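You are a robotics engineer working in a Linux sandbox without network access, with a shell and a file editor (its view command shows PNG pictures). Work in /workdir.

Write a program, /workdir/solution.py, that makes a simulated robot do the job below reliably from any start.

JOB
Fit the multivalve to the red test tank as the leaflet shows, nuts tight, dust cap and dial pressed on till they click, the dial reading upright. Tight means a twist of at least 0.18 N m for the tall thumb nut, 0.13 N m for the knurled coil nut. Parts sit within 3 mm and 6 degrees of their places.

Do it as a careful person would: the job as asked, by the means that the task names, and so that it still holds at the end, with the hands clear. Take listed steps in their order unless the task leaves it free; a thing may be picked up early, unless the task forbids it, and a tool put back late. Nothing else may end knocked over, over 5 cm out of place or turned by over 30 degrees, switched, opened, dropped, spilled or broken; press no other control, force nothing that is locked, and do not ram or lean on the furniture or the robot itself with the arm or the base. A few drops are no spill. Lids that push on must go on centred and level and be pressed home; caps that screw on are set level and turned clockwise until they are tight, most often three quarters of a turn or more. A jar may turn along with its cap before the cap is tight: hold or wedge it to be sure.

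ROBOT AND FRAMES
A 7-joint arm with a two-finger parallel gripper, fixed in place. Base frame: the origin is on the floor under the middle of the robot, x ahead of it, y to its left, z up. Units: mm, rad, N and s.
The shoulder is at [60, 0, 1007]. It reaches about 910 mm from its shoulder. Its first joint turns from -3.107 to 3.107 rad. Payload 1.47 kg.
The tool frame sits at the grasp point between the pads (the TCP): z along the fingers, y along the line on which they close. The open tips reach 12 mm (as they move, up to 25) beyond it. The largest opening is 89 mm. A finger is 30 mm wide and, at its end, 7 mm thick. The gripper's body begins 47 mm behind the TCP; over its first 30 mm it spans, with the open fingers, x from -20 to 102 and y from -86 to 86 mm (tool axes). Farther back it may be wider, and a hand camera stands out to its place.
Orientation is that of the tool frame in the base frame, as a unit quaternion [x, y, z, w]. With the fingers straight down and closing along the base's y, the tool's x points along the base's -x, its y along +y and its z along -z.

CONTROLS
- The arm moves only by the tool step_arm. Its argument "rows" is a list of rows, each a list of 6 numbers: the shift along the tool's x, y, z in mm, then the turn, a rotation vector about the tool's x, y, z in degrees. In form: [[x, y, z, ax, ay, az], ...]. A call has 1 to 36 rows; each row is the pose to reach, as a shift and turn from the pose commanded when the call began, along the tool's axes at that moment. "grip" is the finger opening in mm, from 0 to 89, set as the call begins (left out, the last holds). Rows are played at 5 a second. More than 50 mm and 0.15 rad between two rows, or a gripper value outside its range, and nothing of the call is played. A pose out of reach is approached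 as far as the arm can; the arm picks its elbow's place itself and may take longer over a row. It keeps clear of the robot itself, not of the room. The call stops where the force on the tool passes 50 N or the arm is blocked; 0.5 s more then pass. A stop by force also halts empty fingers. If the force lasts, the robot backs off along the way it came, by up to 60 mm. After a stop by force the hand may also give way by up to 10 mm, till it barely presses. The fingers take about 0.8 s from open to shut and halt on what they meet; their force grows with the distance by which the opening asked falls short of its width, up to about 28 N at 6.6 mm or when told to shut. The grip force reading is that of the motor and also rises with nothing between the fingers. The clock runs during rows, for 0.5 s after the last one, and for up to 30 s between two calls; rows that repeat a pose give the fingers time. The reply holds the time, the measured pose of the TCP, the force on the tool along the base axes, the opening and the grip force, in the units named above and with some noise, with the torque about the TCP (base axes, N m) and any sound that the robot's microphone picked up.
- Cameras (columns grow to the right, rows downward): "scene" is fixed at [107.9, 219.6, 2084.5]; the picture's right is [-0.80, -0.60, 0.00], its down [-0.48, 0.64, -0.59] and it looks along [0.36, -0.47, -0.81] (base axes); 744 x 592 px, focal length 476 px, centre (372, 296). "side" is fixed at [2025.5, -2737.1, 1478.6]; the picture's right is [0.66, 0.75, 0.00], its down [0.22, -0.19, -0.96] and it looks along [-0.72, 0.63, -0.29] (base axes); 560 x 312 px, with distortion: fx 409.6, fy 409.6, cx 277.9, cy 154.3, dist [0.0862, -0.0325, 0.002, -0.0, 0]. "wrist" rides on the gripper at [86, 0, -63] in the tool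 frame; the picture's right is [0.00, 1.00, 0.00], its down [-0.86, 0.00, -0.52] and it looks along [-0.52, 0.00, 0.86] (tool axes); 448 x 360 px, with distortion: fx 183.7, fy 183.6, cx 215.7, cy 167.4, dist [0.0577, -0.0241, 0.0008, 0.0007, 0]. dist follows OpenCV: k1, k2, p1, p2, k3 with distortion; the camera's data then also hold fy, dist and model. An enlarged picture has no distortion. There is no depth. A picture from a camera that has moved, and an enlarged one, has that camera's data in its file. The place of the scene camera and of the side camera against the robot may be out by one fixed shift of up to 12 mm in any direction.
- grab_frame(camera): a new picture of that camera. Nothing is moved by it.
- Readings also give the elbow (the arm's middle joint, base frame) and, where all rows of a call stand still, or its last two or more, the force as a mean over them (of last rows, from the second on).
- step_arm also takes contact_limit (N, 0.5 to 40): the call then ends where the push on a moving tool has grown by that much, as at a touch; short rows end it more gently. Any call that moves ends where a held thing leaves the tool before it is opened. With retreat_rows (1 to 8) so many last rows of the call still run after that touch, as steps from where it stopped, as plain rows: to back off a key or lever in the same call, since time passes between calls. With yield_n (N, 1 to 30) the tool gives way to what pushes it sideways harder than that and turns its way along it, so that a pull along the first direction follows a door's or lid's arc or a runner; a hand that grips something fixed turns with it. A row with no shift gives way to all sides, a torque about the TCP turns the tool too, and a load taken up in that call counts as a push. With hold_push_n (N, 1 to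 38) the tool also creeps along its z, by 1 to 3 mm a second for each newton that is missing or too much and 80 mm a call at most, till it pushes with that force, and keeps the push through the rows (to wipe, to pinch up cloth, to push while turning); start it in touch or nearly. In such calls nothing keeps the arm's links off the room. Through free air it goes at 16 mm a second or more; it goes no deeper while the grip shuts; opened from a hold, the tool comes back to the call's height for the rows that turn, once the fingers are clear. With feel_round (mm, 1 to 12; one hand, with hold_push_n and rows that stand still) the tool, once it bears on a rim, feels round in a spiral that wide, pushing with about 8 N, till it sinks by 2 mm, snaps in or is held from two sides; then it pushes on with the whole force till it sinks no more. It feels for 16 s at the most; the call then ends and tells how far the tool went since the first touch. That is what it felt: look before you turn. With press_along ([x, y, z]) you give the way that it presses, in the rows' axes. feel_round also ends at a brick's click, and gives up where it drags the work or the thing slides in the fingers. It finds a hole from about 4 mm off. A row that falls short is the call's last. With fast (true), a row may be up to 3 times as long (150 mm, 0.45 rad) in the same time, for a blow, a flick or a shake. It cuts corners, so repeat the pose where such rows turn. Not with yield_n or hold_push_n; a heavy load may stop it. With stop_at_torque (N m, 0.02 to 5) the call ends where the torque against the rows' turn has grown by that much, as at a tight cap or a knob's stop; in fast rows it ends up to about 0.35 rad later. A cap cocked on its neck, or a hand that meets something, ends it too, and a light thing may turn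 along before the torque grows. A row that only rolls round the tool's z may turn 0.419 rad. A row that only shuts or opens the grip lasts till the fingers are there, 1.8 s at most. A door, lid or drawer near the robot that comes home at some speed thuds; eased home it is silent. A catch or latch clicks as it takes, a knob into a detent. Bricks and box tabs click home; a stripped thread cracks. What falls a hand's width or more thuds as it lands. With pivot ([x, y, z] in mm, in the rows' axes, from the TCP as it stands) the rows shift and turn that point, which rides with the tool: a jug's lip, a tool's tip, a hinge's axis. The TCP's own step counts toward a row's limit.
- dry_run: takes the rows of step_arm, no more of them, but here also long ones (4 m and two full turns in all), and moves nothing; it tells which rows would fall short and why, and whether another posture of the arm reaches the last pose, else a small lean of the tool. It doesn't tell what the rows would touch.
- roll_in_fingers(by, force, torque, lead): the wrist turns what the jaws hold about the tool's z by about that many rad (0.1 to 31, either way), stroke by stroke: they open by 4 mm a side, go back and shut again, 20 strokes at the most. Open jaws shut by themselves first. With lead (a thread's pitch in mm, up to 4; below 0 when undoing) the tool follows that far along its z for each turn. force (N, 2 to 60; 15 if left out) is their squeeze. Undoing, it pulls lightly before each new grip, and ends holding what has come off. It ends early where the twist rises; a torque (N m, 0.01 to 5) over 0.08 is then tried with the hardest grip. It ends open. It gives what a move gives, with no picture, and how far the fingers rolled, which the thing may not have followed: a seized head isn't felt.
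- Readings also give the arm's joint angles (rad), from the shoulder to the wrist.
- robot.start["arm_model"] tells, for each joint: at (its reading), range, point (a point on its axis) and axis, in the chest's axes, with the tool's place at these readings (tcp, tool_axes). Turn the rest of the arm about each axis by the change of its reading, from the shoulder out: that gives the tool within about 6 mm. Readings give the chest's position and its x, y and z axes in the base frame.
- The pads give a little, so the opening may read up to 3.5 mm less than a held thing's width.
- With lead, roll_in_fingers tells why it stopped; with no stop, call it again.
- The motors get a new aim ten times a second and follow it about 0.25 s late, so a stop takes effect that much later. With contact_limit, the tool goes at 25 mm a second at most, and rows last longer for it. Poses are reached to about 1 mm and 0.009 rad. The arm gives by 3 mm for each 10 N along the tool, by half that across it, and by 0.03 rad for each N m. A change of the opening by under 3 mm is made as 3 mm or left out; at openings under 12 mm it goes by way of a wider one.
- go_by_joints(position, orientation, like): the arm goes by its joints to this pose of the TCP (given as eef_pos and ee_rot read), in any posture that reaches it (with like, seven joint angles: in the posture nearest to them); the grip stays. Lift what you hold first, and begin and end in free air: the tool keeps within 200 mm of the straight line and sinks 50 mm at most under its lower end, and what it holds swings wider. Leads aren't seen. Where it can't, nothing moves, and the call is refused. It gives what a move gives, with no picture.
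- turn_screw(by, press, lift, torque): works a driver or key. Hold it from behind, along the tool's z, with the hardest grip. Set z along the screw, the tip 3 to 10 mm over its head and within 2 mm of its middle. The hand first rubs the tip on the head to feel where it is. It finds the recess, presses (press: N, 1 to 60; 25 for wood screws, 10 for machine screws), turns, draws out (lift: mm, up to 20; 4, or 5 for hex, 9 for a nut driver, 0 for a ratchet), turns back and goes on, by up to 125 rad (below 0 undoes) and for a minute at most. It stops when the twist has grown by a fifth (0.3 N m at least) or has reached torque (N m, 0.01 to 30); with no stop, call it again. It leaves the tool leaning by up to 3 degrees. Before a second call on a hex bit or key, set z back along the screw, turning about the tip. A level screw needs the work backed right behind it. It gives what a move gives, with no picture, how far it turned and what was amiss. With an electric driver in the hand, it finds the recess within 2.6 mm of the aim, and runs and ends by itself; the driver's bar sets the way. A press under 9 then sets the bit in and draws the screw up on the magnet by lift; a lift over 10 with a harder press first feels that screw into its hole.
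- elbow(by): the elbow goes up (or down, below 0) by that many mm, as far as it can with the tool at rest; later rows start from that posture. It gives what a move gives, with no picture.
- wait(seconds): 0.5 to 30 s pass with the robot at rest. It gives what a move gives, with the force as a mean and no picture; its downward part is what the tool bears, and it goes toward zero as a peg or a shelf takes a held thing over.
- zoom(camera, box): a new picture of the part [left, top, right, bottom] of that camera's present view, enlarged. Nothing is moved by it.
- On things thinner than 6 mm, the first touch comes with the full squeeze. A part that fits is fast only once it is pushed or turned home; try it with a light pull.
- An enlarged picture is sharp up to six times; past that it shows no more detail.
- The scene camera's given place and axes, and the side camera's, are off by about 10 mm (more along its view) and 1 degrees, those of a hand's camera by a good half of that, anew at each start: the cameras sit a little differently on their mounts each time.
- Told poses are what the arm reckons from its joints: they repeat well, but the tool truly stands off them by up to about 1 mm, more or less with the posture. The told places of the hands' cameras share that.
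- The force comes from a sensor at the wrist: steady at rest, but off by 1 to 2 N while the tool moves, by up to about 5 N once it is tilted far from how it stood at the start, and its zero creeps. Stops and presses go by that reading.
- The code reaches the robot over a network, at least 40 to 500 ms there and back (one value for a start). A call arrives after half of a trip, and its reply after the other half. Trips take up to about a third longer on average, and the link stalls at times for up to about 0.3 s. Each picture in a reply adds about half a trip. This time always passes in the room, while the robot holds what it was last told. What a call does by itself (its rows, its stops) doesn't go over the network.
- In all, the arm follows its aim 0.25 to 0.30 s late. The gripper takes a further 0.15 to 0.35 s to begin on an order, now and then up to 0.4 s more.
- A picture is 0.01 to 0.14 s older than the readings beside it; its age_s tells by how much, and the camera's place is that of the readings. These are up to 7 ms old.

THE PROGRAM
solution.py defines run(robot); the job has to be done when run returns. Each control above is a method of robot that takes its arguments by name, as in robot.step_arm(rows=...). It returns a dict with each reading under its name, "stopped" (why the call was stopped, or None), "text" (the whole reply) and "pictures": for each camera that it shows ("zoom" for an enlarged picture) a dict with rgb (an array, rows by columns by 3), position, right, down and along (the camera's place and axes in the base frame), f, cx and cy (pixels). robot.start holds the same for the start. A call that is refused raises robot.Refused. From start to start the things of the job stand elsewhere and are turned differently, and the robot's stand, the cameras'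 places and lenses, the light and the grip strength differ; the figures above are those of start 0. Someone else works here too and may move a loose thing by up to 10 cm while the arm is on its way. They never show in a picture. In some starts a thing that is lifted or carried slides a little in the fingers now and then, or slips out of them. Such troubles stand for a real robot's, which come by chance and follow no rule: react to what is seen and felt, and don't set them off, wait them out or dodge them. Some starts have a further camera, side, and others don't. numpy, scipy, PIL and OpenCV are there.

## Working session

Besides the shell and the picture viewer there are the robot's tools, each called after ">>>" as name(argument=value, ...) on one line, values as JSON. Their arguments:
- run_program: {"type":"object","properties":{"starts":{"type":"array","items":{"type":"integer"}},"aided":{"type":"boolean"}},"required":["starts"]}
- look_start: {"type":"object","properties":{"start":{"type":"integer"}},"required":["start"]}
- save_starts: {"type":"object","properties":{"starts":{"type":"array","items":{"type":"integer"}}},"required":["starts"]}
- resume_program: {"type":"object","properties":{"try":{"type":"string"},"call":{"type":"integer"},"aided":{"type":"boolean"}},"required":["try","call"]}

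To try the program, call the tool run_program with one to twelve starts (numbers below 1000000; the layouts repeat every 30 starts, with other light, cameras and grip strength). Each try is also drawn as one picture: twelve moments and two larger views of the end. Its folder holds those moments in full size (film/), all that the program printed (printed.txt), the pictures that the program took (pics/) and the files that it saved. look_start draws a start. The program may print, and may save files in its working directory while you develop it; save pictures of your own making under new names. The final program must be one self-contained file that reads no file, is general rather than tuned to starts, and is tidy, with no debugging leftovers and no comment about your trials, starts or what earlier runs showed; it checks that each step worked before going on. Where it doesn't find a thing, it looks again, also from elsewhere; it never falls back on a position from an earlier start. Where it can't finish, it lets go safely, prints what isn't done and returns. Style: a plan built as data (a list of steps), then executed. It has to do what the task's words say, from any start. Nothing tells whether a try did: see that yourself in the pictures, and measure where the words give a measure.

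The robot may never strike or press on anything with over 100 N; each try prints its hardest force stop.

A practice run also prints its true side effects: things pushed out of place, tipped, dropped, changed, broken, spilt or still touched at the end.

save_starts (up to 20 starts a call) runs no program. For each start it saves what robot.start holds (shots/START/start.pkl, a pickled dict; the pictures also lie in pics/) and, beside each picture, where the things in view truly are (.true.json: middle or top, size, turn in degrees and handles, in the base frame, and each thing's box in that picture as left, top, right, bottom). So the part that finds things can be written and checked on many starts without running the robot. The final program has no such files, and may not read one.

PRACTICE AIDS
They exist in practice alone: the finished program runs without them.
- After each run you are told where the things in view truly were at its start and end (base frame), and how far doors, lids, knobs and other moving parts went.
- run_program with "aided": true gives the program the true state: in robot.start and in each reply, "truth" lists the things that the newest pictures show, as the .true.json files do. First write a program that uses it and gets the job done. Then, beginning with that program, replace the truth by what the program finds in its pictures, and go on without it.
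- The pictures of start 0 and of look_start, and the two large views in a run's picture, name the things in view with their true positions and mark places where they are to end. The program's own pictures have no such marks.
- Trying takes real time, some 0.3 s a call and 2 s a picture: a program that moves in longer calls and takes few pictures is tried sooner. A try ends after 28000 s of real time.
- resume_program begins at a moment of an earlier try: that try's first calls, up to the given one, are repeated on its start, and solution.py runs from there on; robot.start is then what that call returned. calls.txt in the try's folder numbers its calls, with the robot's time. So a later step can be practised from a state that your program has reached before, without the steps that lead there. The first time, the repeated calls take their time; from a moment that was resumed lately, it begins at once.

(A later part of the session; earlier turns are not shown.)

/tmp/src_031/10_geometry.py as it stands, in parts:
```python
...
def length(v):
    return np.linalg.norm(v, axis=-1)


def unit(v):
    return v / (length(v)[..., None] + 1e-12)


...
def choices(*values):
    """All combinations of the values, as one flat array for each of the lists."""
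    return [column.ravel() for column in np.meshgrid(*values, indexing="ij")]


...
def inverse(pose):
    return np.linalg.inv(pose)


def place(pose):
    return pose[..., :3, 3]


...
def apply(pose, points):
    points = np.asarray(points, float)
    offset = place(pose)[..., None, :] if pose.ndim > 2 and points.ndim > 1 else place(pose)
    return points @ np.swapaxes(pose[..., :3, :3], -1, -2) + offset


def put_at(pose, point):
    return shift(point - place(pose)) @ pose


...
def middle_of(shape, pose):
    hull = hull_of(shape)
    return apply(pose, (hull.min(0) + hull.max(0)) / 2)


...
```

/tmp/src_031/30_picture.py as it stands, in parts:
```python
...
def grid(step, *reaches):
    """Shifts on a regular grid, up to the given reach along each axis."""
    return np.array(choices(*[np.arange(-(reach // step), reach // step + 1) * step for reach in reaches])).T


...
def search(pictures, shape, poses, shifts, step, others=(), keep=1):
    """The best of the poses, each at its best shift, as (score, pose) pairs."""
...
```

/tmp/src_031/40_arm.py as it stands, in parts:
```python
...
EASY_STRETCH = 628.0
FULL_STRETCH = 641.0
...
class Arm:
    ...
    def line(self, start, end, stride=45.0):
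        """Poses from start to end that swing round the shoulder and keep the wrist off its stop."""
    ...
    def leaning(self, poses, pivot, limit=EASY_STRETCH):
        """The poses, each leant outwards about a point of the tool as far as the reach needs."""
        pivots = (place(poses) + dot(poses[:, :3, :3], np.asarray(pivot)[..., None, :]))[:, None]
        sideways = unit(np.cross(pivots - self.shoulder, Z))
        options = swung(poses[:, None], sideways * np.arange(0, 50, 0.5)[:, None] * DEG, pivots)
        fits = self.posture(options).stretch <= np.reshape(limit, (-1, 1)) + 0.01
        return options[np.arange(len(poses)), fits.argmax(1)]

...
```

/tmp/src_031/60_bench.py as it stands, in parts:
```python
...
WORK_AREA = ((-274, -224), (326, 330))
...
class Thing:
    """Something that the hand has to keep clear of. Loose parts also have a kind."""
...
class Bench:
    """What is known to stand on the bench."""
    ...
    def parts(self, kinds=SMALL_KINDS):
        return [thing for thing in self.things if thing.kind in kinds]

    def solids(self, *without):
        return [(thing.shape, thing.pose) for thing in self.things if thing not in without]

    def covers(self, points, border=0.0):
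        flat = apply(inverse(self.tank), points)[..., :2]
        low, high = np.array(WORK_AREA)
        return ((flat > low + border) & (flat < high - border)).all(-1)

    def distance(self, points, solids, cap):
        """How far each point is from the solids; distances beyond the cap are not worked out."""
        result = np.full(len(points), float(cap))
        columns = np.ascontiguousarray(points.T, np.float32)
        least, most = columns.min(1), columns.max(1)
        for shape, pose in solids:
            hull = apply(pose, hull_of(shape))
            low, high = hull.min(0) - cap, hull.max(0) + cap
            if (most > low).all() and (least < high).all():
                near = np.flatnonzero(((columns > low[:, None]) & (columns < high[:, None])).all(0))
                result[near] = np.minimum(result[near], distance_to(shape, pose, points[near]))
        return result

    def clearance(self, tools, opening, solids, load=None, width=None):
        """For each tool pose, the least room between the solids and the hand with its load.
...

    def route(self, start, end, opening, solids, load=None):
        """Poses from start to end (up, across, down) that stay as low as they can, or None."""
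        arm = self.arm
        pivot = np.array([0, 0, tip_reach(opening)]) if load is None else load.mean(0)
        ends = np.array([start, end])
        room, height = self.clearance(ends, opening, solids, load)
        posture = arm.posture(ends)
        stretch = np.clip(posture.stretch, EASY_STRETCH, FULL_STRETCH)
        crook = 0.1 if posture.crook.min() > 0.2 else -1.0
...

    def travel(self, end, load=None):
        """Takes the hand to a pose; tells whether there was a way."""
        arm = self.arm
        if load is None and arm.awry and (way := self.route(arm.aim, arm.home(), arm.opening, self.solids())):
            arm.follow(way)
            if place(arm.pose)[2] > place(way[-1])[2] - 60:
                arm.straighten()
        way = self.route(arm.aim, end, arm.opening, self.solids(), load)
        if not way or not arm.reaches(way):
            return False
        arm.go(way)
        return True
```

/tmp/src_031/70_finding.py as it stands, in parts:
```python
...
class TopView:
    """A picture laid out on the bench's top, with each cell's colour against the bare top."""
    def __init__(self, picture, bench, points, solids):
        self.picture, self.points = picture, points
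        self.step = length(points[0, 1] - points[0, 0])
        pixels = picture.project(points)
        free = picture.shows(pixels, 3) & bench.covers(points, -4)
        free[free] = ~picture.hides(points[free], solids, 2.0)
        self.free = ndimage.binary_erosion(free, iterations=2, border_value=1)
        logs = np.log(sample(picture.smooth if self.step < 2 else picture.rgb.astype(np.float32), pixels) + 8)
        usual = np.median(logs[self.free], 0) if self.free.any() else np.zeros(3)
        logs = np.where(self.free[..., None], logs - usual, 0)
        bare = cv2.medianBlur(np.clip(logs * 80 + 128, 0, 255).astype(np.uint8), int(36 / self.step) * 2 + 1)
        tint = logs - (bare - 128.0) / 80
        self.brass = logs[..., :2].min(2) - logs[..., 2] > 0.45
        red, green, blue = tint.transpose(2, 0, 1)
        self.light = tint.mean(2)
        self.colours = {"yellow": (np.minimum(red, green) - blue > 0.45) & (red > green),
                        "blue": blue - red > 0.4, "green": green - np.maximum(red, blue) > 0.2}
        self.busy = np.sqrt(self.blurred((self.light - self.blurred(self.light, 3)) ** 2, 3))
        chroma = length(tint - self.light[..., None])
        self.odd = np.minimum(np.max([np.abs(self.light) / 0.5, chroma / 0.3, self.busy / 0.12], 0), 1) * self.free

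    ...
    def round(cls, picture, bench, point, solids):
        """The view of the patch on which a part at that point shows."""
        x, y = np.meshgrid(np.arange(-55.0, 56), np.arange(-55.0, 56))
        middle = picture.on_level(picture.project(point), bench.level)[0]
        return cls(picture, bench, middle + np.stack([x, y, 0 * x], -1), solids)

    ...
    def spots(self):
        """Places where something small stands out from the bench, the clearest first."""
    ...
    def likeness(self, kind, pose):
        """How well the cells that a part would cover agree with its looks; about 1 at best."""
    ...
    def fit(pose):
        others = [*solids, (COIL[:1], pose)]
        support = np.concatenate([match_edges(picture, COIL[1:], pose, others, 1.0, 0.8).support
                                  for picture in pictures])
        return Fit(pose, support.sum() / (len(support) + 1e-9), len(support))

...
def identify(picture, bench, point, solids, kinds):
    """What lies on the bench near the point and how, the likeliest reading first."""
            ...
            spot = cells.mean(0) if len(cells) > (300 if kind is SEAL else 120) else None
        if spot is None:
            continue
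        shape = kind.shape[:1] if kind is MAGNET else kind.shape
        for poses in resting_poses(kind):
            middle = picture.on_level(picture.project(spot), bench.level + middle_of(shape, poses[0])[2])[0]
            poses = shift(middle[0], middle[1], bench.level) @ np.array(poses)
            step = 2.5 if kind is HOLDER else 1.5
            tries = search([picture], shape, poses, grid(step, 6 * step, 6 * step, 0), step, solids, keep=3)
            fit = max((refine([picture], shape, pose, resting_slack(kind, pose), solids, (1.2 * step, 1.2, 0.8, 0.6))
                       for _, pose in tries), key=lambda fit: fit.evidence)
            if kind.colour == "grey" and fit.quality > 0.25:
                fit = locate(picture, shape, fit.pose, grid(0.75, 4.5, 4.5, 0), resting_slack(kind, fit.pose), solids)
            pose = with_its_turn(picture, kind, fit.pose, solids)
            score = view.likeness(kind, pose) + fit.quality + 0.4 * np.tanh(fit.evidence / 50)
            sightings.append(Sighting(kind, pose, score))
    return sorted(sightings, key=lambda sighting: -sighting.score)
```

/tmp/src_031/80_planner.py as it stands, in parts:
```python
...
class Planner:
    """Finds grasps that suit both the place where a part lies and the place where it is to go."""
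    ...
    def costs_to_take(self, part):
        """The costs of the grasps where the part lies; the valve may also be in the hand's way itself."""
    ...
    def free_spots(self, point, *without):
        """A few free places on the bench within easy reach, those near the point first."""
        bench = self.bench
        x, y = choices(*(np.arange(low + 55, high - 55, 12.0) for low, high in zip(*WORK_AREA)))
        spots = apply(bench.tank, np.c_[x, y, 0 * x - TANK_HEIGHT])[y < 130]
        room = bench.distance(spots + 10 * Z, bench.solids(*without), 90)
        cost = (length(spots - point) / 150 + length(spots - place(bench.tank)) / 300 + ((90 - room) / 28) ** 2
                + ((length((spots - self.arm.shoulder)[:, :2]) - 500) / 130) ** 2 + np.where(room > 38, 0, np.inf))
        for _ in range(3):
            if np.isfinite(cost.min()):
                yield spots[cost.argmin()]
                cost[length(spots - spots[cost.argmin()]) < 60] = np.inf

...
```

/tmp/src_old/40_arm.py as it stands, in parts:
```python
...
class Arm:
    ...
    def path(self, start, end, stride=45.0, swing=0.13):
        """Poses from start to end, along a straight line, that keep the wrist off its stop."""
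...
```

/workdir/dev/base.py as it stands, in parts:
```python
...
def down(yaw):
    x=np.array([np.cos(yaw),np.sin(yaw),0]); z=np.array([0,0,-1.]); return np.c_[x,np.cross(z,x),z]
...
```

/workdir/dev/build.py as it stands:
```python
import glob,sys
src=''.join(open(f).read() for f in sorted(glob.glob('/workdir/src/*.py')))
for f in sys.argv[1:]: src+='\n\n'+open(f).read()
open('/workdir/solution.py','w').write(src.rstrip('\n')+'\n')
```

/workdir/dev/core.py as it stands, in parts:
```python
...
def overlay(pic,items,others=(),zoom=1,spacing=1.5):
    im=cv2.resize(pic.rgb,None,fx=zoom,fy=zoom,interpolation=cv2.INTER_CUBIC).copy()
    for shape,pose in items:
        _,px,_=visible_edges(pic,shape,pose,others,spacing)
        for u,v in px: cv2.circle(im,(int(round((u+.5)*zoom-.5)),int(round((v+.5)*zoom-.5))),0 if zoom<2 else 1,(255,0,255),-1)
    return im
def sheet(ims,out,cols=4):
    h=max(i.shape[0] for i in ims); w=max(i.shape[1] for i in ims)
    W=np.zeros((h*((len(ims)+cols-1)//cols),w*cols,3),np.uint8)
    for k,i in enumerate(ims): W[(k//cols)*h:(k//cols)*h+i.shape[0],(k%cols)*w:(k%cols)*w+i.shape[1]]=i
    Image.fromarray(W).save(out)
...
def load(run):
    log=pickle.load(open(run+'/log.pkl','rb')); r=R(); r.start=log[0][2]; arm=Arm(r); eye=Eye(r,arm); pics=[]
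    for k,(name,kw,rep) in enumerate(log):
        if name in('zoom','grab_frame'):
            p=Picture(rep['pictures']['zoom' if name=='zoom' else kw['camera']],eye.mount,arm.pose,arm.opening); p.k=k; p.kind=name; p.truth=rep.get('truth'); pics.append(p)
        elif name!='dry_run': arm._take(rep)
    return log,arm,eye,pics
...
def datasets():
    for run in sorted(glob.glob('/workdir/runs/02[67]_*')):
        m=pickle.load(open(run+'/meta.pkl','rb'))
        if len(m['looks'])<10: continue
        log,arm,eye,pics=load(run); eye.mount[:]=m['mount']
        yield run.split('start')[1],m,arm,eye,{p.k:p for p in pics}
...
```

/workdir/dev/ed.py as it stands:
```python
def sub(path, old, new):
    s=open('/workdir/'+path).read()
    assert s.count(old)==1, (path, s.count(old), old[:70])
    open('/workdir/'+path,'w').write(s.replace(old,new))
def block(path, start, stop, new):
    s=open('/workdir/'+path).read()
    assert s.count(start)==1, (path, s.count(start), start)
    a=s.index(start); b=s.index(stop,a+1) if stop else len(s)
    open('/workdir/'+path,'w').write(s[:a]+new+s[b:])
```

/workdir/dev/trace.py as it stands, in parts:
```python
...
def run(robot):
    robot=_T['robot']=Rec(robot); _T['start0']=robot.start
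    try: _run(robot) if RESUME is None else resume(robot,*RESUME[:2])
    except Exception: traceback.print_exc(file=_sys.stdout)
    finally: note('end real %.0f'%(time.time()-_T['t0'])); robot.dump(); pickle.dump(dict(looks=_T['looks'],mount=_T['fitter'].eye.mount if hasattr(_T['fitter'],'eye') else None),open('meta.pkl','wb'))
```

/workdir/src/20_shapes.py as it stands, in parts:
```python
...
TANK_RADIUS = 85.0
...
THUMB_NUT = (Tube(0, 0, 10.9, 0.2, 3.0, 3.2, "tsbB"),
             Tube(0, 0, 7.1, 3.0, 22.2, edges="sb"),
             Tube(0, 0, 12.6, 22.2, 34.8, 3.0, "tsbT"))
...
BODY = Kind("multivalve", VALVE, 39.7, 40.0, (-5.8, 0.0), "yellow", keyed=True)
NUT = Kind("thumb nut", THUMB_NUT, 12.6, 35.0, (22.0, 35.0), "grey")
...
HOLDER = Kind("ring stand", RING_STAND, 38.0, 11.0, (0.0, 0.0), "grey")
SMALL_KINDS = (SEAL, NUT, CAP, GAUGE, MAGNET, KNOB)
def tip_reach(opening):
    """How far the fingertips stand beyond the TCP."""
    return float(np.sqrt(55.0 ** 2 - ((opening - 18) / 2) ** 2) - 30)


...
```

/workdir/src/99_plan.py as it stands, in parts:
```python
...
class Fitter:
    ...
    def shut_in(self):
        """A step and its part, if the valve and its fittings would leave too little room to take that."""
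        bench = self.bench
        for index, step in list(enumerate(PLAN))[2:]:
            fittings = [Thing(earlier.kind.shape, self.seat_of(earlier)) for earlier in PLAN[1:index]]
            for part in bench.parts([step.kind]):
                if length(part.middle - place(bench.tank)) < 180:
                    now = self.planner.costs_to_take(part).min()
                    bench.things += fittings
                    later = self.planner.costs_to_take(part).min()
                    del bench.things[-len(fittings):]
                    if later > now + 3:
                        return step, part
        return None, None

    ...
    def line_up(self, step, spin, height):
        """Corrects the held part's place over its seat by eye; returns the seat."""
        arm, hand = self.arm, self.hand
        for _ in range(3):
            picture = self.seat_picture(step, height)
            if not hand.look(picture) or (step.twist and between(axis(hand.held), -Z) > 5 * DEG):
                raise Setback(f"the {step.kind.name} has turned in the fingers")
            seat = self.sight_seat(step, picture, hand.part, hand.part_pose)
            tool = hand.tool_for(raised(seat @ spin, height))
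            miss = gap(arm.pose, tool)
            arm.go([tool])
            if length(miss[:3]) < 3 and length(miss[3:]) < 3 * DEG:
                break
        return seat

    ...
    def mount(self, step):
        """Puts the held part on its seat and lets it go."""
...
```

View /tmp/a.png

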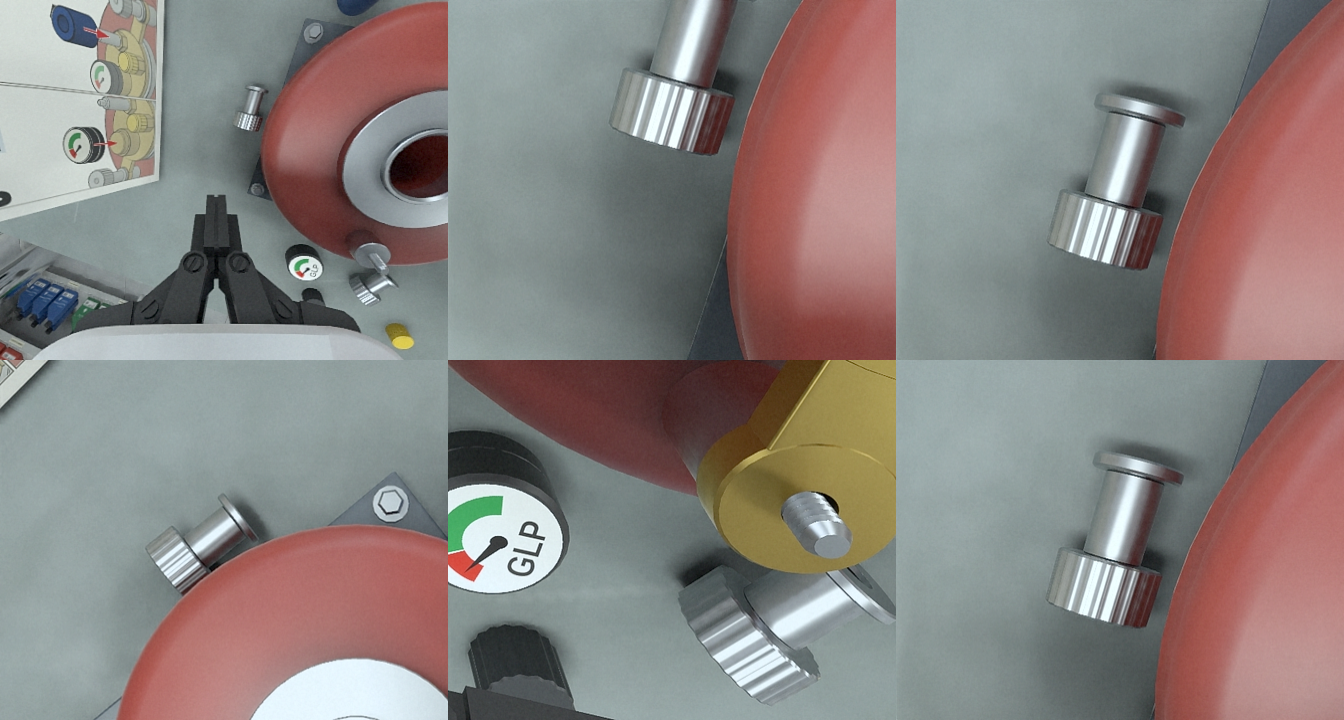

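```bash
cd /workdir && cat >> dev/core.py <<'EOF'
def restore(name,index=0):
    run=glob.glob('/workdir/runs/'+name+'*')[0]
    log,arm,eye,pics=load(run); st=pickle.load(open(run+'/state%d.pkl'%index,'rb')); eye.mount[:]=st['mount']
    bench=Bench(arm,st['tank']); kinds={k.name:k for k in SMALL_KINDS+(BODY,HOLDER)}
    bench.things=[Thing(globals()[n],p,kinds.get(k)) for n,p,k in st['things']]; arm.aim=st['aim']
    return log,arm,eye,{p.k:p for p in pics},bench
EOF
cat > /tmp/d.py <<'EOF'
import sys; sys.path.insert(0,'/workdir/dev')
from core import *
log,arm,eye,pics,bench=restore('033_start7')
T=inverse(bench.tank)
for t in bench.things: print(t.kind and t.kind.name, apply(T,place(t.pose)), (T@t.pose)[:3,2])
nut=[t for t in bench.parts([NUT]) if apply(T,t.middle)[1]>50][0]
ims=[]
for k in (37,181):
    p=pics[k]; sol=bench.solids(nut); pt=apply(bench.tank,(7,102,-58))
    S=identify(p,bench,pt,sol,SMALL_KINDS); print([(s.kind.name,round(s.score,2)) for s in S[:3]])
    v=TopView.round(p,bench,pt,sol); print(apply(T,np.array(v.spots())))
    ims+= [overlay(p,[(S[0].kind.shape,S[0].pose)],sol), cv2.resize(np.dstack([v.odd*255,v.free*100,v.free*0]).astype(np.uint8),(360,360))]
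    print(apply(T,middle_of(THUMB_NUT,S[0].pose)),(T@S[0].pose)[:3,2])
sheet(ims,'/tmp/a.png',4)
pl=Planner(arm,bench); nut.pose=S[0].pose
c=pl.costs_to_take(nut); print(c.min(), np.isfinite(c).sum())
EOF
python3 /tmp/d.py
```

```text
None [0. 0. 0.] [0. 0. 1.]
None [0. 0. 0.] [0. 0. 1.]
None [110. 201. -70.] [-0.04  0.54  0.84]
multivalve [211.27  40.07  -0.1 ] [ 0.01 -0.    1.  ]
None [211.27  40.07 -70.1 ] [ 0.01 -0.    1.  ]
coil [101.36  50.1  -70.04] [-0.    0.01  1.  ]
dial [-140.46   -2.12  -70.13] [0. 0. 1.]
coil nut [-189.53  -31.87  -70.  ] [-0.  0.  1.]
seal ring [ 145.63 -120.59  -58.95] [-0.    0.01  1.  ]
ring stand [ 144.58 -120.25  -70.  ] [ 0.01 -0.01  1.  ]
thumb nut [ 24.96 101.6  -57.41] [-1. -0. -0.]
thumb nut [-118.72  -76.47  -57.4 ] [-0.87  0.49  0.  ]
[('thumb nut', np.float64(1.67)), ('thumb nut', np.float64(0.97)), ('thumb nut', np.float64(0.92))]
[[ -0.93  99.4  -70.  ]]
[  7.43 100.81 -57.41] [-1.    0.02  0.  ]
[('thumb nut', np.float64(1.65)), ('thumb nut', np.float64(1.13)), ('thumb nut', np.float64(0.99))]
[[ -1.    99.41 -70.  ]]
[  7.54 100.88 -57.53] [-1.    0.01 -0.  ]
4.544048455414684 6
```

View /tmp/a.png

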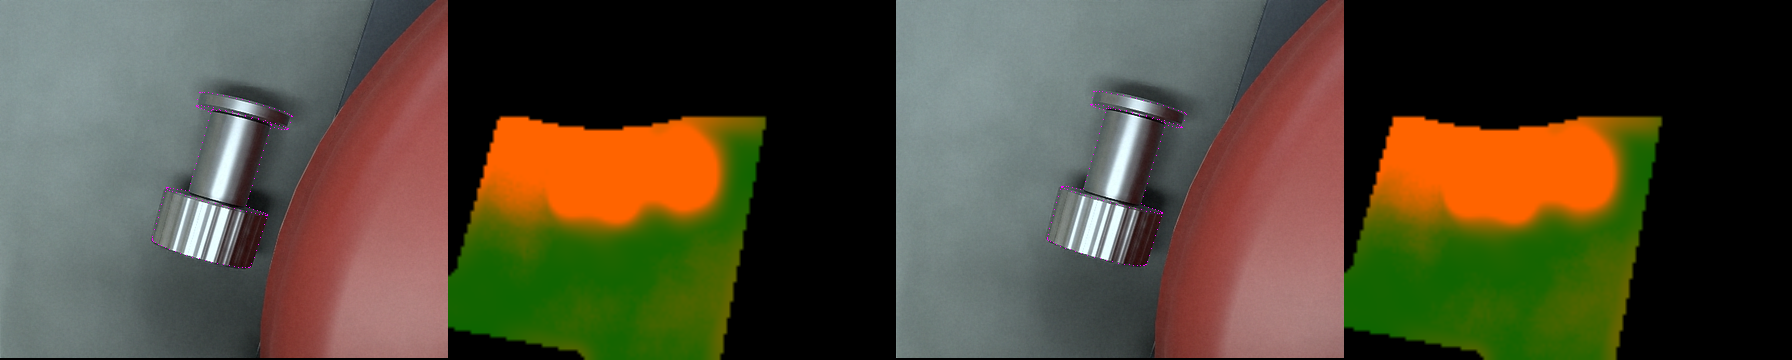

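```bash
cd /workdir && cat dev/t6.py && cat dev/t9.py
```

```text
import sys; sys.path.insert(0,'/workdir/dev')
from core import *
import time
bad=[]; rows={}
t0=time.time(); n=0
for s,m,arm,eye,P in datasets():
    bench=bench_of(m,arm)
    for l in m['looks']:
        if l[0] not in sys.argv[1].split(','): continue
        o=l[2]; kind=NAME2KIND[o['name']]; p=P[l[1]]; tp=true_pose(o,bench.level); c=np.array(o['centre'],float)
        now=[t for t in p.truth or [] if t['name']==o['name'] and length(np.array(t['centre'])-c)<3]
        hid=p.hides(c+np.array([[0,0,5],[8,0,5],[-8,0,5],[0,8,5],[0,-8,5]]),bench.solids()).mean()
        S=identify(p,bench,c+(3,-3,0),bench.solids(),SMALL_KINDS+(HOLDER,)); n+=1
        if not now or hid>0.5: print(s,l[0],kind.name,'absent/hidden',hid,[(x.kind.name,round(float(x.score),2)) for x in S[:1]]); continue
        b=S[0] if S else None
        err=gap(tp,b.pose) if b else None
        ok=b and b.kind is kind and length(middle_of(kind.shape,tp)-middle_of(kind.shape,b.pose))<3.5 and between(axis(tp),axis(b.pose))<.15 and (not kind.keyed or abs(err[5])<.1)
        if ok: rows.setdefault(kind.name,[]).append((b.score,b.score-(S[1].score if len(S)>1 else 0),length(middle_of(kind.shape,tp)-middle_of(kind.shape,b.pose)),abs(err[5])/DEG*kind.keyed))
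        else:
            print(s,l[0],kind.name,'BAD hid',hid,[(x.kind.name,int(round(axis(x.pose)[2])),round(float(x.score),2)) for x in S[:3]],err)
            bad.append(overlay(p,[(b.kind.shape,b.pose)] if b else []))
for k,v in rows.items(): v=np.array(v); print(k,len(v),'score min/med',v[:,0].min().round(2),np.median(v[:,0]).round(2),'margin',np.sort(v[:,1])[:3],'pos',v[:,2].max().round(1),'yaw',v[:,3].max().round(1))
print((time.time()-t0)/n)
if bad: sheet(bad[:16],'/tmp/a.png',4)
import sys; sys.path.insert(0,'/workdir/dev')
from core import *
import time
LEAF={s:inverse(m['tank'])@m['leaflet'] for s,m,_,_,_ in datasets()} if not os.path.exists('/tmp/leaf.pkl') else pickle.load(open('/tmp/leaf.pkl','rb'))
pickle.dump(LEAF,open('/tmp/leaf.pkl','wb'))
def world(i):
    r=R(); r.start=pickle.load(open(f'/workdir/shots/{i}/start.pkl','rb')); arm=Arm(r); tank=true_tank(i)
    bench=Bench(arm,tank); bench.add(LEAFLET,tank@LEAF.get(str(i),shift(45,200,-70)@LEAFLET_LEAN))
    bench.add(VALVE,tank@shift(211.5,40,0),BODY); bench.add(VALVE_STAND,tank@shift(211.5,40,-70)); bench.add(RING_STAND,tank@shift(145,-120,-70),HOLDER)
    for o in things_of(i):
        k=NAME2KIND.get(o['name'])
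        if k is SEAL: bench.add(RING,shift(*o['centre'][:2],751),SEAL)
        elif k and k is not BODY: bench.add(k.shape,true_pose(o,740),k)
    return arm,bench
if __name__=='__main__':
  for i in map(int,sys.argv[1:]):
    arm,bench=world(i); pl=Planner(arm,bench); valve=raised(bench.tank,11); out=[]; t0=time.time()
    for step in PLAN:
        ps=bench.parts([step.kind])
        if not ps: out.append('-'); continue
        part=ps[0]; goal=station_of(step,valve@shift(step.seat)); txt=step.kind.name[:6]+':'
        for _ in range(4):
            m=next(pl.moves(part,goal),None)
            if m is None: txt+=' NONE'; break
            tool=part.pose@m.grasp; txt+='(%.0f)'%pl.costs_to_take(part).min() if _==0 else ''; txt+=' %d'%(between(axis(tool),-Z)/DEG)+('e' if abs(m.grasp[2,1])>.9 else '')
            if m.station is goal:
                txt+='G'
                if goal.threaded: txt+='%.0f/%.1f'%(place(m.grasp)[2]-tip_reach(m.width),between(axis(pl.within_reach((goal.pose@m.grasp)[None],goal))[0],-Z)/DEG)
                break
            txt+='S' if axis(m.station.pose)[2]>.9 else 'L'; part.pose=m.station.pose
        part.pose=valve@shift(step.seat); part.kind=None; out.append(txt)
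    print(i,' | '.join(out),'%.0fs'%(time.time()-t0),flush=True)
```

```bash
cd /workdir && cat > /tmp/e2.py <<'EOF'
import sys; sys.path.insert(0,'/workdir/dev')
from ed import *
sub('src/70_finding.py','''            tries = search([picture], shape, poses, grid(step, 6 * step, 6 * step, 0), step, solids, keep=3)
''','''            reach = step * (9 if kind.colour == "grey" else 6)
            tries = search([picture], shape, poses, grid(step, reach, reach, 0), step, solids, keep=3)
''')
sub('src/70_finding.py','''            score = view.likeness(kind, pose) + fit.quality + 0.4 * np.tanh(fit.evidence / 50)
''','''            score = (view.likeness(kind, pose) + fit.quality + 0.4 * np.tanh(fit.evidence / 50)
                     - 2 * max(0.5 - fit.quality, 0))
''')
sub('src/99_plan.py','if later > now + 3:','if later >= now + 3:')
block('src/60_bench.py','    def covers(self','    def distance(self','''    def margin(self, points):
        """How far inside the work area the points are."""
        flat = apply(inverse(self.tank), points)[..., :2]
        return np.minimum(flat - WORK_AREA[0], WORK_AREA[1] - flat).min(-1)

    def hazard(self, points):
        """How badly a part would fare in a fall: worse from high up, near the bench's edge and over the tank."""
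        height = np.maximum(points[..., 2] - self.level, 0)
        over_tank = length((points - place(self.tank))[..., :2]) < TANK_RADIUS + 15
        return 0.3 + height / 60 * (1 + 3 * np.exp(-np.maximum(self.margin(points), 0) / 60)) + 5 * over_tank

''')
sub('src/70_finding.py','bench.covers(points, -4)','(bench.margin(points) > -4)')
block('src/60_bench.py','    def route(self','    def travel(self','''    def courses(self, first, last, loaded):
        """Ways between two points, the least hazardous first.

        Each has six corners: it goes up, across to a point between, to another height, on across and down.
        """
        lifts = np.array([0, 18, 32, 50, 70, 95, 120, 150, 190, 240])
        levels = np.unique(np.r_[first[2] + lifts, last[2] + lifts])
        levels = levels[levels >= max(first[2], last[2])]
        options = [(levels, levels, 0 * levels + 1, 0 * levels)]
        if loaded:
            options.append(choices(first[2] + lifts, last[2] + lifts, (0.35, 0.55, 0.75), (0, -60, 60, -120, 120)))
        before, after, share, aside = np.concatenate(options, 1)
        vias = first + np.outer(share, last - first) + np.outer(aside, unit(np.cross(last - first, Z)))
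        corners = np.stack(np.broadcast_arrays(first, first, vias, vias, last, last), 1)
        corners[:, 1:5, 2] = np.c_[before, before, after, after]
        legs = np.diff(corners, axis=1)
        points = corners[:, :-1, None] + legs[:, :, None] * np.linspace(0.05, 0.95, 10)[:, None]
        return corners[np.argsort((self.hazard(points).mean(2) * length(legs)).sum(1) + 10 * (share < 1))]

    def route(self, start, end, opening, solids, load=None):
        """Poses on a free way from start to end, or None."""
        arm = self.arm
        pivot = np.array([0, 0, tip_reach(opening)]) if load is None else load.mean(0)
        ends = np.array([start, end])
        room, height = self.clearance(ends, opening, solids, load)
        posture = arm.posture(ends)
        stretch = np.clip(posture.stretch, EASY_STRETCH, FULL_STRETCH)
        crook = 0.1 if posture.crook.min() > 0.2 else -1.0

        @lru_cache(maxsize=None)
        def leg(index, a, b):
            if index != 1 and np.allclose(a, b):
                return []
            side = {0: 0, 4: 1}.get(index)
            poses = arm.line(put_at(ends[int(index > 1)], a), put_at(ends[int(index > 0)], b), 20 if side is None else 12)
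            poses = arm.leaning(poses, pivot, stretch.max() if side is None else stretch[side])
            near, low = self.clearance(poses, opening, solids, load)
            if side is None:
                free = near.min() > 11 and low.min() > 14
            else:
                free = near.min() > min(room[side] - 1, 5) and low.min() > min(height[side] - 1, 5)
            return list(poses) if free and arm.posture(poses).crook.min() > crook else None

        for corners in self.courses(place(start), place(end), load is not None):
            legs = [(index, tuple(corners[index]), tuple(corners[index + 1])) for index in range(5)]
            if all(leg(*legs[index]) is not None for index in (0, 4, 3, 1, 2)):
                return [pose for ends_of_leg in legs for pose in leg(*ends_of_leg)][:-1] + [end]
        return None

''')
block('src/80_planner.py','''        room = bench.distance(spots + 10 * Z''','''        for _ in range(3):
            if np.isfinite(cost.min())''','''        room = bench.distance(spots + 10 * Z, bench.solids(*without), 90)
        ways = point + (spots - point)[:, None] * np.linspace(0, 1, 8)[:, None] * (1, 1, 0)
        cost = (length(spots - point) / 150 * bench.hazard(ways + 30 * Z).mean(1) + length(spots - place(bench.tank)) / 300
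                + ((90 - room) / 28) ** 2 + (np.maximum(110 - bench.margin(spots), 0) / 45) ** 2
                + ((length((spots - self.arm.shoulder)[:, :2]) - 500) / 130) ** 2 + np.where(room > 38, 0, np.inf))
''')
EOF
python3 /tmp/e2.py && grep -n covers src/*; python3 - <<'EOF'
import sys; sys.path.insert(0,'/workdir/dev')
from core import *
print({l[0] for s,m,*_ in list(datasets())[:1] for l in m['looks']})
EOF
```

```text
{'slant', 'valve far', 'over', 'far', 'ring far', 'top'}
```

```bash
cd /workdir && (python3 dev/t6.py top,slant,far 2>&1 | cut -c1-170 | tail -22) & (cd /workdir; python3 dev/t9.py 0 2 7 9 12 14 2>&1 | cut -c1-200); wait
```

```text
0 seal r:(6) 0G | multiv:(2) 37G | thumb : NONE | thumb :(0) 0L 52S 0G12/2.5 | dust c:(1) 0G | dial:(0) 0G | coil:(0) 7G | coil n:(1) 0G3/0.0 26s
2 seal r:(3) 0G | multiv:(1) 37G | thumb :(1) 15eL 52S 0G24/0.0 | thumb :(0) 7L 52S 0G12/1.5 | dust c:(1) 0G | dial:(2) 0S 0G | coil:(0) 15G | coil n: NONE 25s
7 seal r:(6) 0G | multiv:(1) 30G | thumb : NONE | thumb :(0) 52S 0G20/0.0 | dust c:(1) 0G | dial:(1) 0G | coil: NONE | coil n:(1) 0G3/0.0 20s
9 seal r:(6) 0G | multiv:(0) 15G | thumb :(0) 15L 52S 0G24/0.0 | thumb :(0) 0L 52S 0G20/0.0 | dust c:(1) 0G | dial:(2) 0S 0G | coil:(0) 0G | coil n:(1) 0G3/0.0 30s
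12 seal r:(6) 0G | multiv:(0) 0G | thumb :(0) 0L 37S 0G24/0.0 | thumb :(0) 37S 0G20/0.0 | dust c:(2) 0G | dial:(0) 0G | coil:(0) 0G | coil n:(1) 0G3/0.0 34s
14 seal r:(6) 0G | multiv:(0) 0G | thumb :(1) 15eL 37S 0G24/0.0 | thumb :(2) 15L 52S 0G20/0.0 | dust c:(1) 0G | dial:(1) 7G | coil:(0) 0G | coil n:(1) 15S 0G3/0.0 30s
17 slant coil BAD hid 0.0 [('coil', -1, 2.22), ('coil', 0, 1.72), ('coil nut', 0, -0.21)] [ 1.06 -0.23 27.09  1.55  2.73  0.01]
18 far dust cap BAD hid 0.4 [('dial', -1, 0.68), ('dial', 1, 0.35), ('thumb nut', -1, 0.06)] [ 3.72 -2.56 16.22 -2.16 -2.28 -0.  ]
3 far coil BAD hid 0.0 [('coil', 1, 2.25), ('coil', 0, 1.56), ('dial', 0, -0.55)] [ 3.91  0.37 -0.02  0.   -0.01 -0.02]
3 far thumb nut absent/hidden 1.0 []
3 far dial BAD hid 0.0 [('dial', 1, 2.13), ('thumb nut', 0, 0.83), ('thumb nut', 1, 0.72)] [-2.85  2.46 -0.14  0.    0.01  0.  ]
3 far coil nut absent/hidden 0.8 [('thumb nut', 0.71)]
3 slant thumb nut absent/hidden 0.0 []
5 far thumb nut BAD hid 0.0 [('thumb nut', 0, 1.83), ('coil nut', 0, 0.87), ('thumb nut', 1, 0.8)] [-0.02  3.89  1.4   0.01  0.01 -0.  ]
5 far dial absent/hidden 1.0 []
5 far coil nut BAD hid 0.0 [('coil nut', 1, 1.9), ('thumb nut', -1, 1.06), ('coil nut', 0, 1.01)] [-3.22  1.56 -0.01 -0.   -0.   -0.02]
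7 far thumb nut absent/hidden 0.8 [('thumb nut', 1.21)]
7 far dust cap BAD hid 0.4 [('ring stand', 1, 0.2), ('dial', 0, 0.0), ('coil nut', 1, -0.03)] [  3.72 -15.3    0.     0.    -0.01  -3.01]
7 far coil nut absent/hidden 0.8 []
7 slant coil BAD hid 0.0 [('coil', -1, 2.12), ('coil', 0, 1.54), ('dial', 0, 0.68)] [-1.3   1.06 27.06 -1.82  2.55  0.01]
8 far thumb nut absent/hidden 1.0 [('dial', 0.83)]
8 far dust cap BAD hid 0.2 [('coil nut', 1, -0.04), ('thumb nut', 1, -0.62), ('thumb nut', 0, -0.63)] [ 0.12  1.41  0.    0.    0.02 -2.84]
coil 22 score min/med 2.04 2.15 margin [0.43 0.47 0.5 ] pos 3.0 yaw 2.0
thumb nut 54 score min/med 1.59 1.84 margin [0.36 0.58 0.6 ] pos 3.0 yaw 0.0
dial 26 score min/med 1.42 2.04 margin [0.37 0.77 0.77] pos 3.2 yaw 2.5
coil nut 26 score min/med 1.55 1.85 margin [0.22 0.22 0.26] pos 3.1 yaw 0.0
dust cap 25 score min/med 1.78 2.13 margin [0.19 0.2  0.21] pos 3.0 yaw 0.0
1.7938366293907166
```

```bash
cd /workdir && cat > /tmp/e3.py <<'EOF'
import sys; sys.path.insert(0,'/workdir/dev')
from ed import *
sub('dev/rec.py','LIMITS=','''import builtins
_TF=open('trace.txt','w')
def print(*a,file=None):
    builtins.print(*a,file=_TF,flush=True)
    if a and str(a[0]).startswith(('Not','Nothing')): builtins.print(*a)
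LIMITS=''')
sub('dev/trace.py','except Exception: traceback.print_exc(file=_sys.stdout)','except Exception: print("Not ok:",traceback.format_exc()[-600:])')
EOF
python3 /tmp/e3.py; cat > dev/pr.sh <<'EOF'
R=$(ls -d /workdir/runs/$1* | tail -1); F=$R/trace.txt; [ -f $F ] || F=$R/printed.txt
grep -av '!!.*stopped in row\|stops so far\|!!.*dry_run' $F | sed 's/"stopped in row.*"//; s/  */ /g; s/\[ /[/g' | cut -c1-${4:-200} | sed -n "${2:-1},${3:-60}p"
EOF
cat > dev/sum.sh <<'EOF'
for R in /workdir/runs/$1*; do F=$R/trace.txt; [ -f $F ] || F=$R/printed.txt
echo "$(basename $R): $(grep -a 'Setback\|^Not\|^Done' $F | sed 's/Setback: the //; s/Setback: //; s/^Done.*/+/; s/part slipped out of the fingers/SLIP/; s/\.$//' | uniq -c | sed 's/^ *1 //; s/^ *//' | tr '\n' '|' | cut -c1-400) $(tail -1 $F | cut -c1-30)"; done
EOF
sh dev/sum.sh 033; python3 dev/build.py dev/rec.py dev/trace.py
```

```text
033_start0: 3 +|2 there is no way to take the thumb nut|5 +| [452 t1080] end real 1254
033_start1: 3 +|arm did not get through: it fell short|SLIP|+|dust cap is no longer where it was seen|4 +| [458 t1131] end real 1260
033_start14: 8 +| [415 t1103] end real 1256
033_start2: 8 +| [450 t1085] end real 1203
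033_start7: there is no way to take the thumb nut|SLIP|2 +|4 there is no way to take the thumb nut|+|12 there is no way to take the thumb nut|Not done: second thumb nut tight, dust cap clicked on, dial clicked on upright, coil on its post, coil nut tight| [370 t705] end real 768
033_start9: 7 +|SLIP|+| [442 t1150] end real 1289
```

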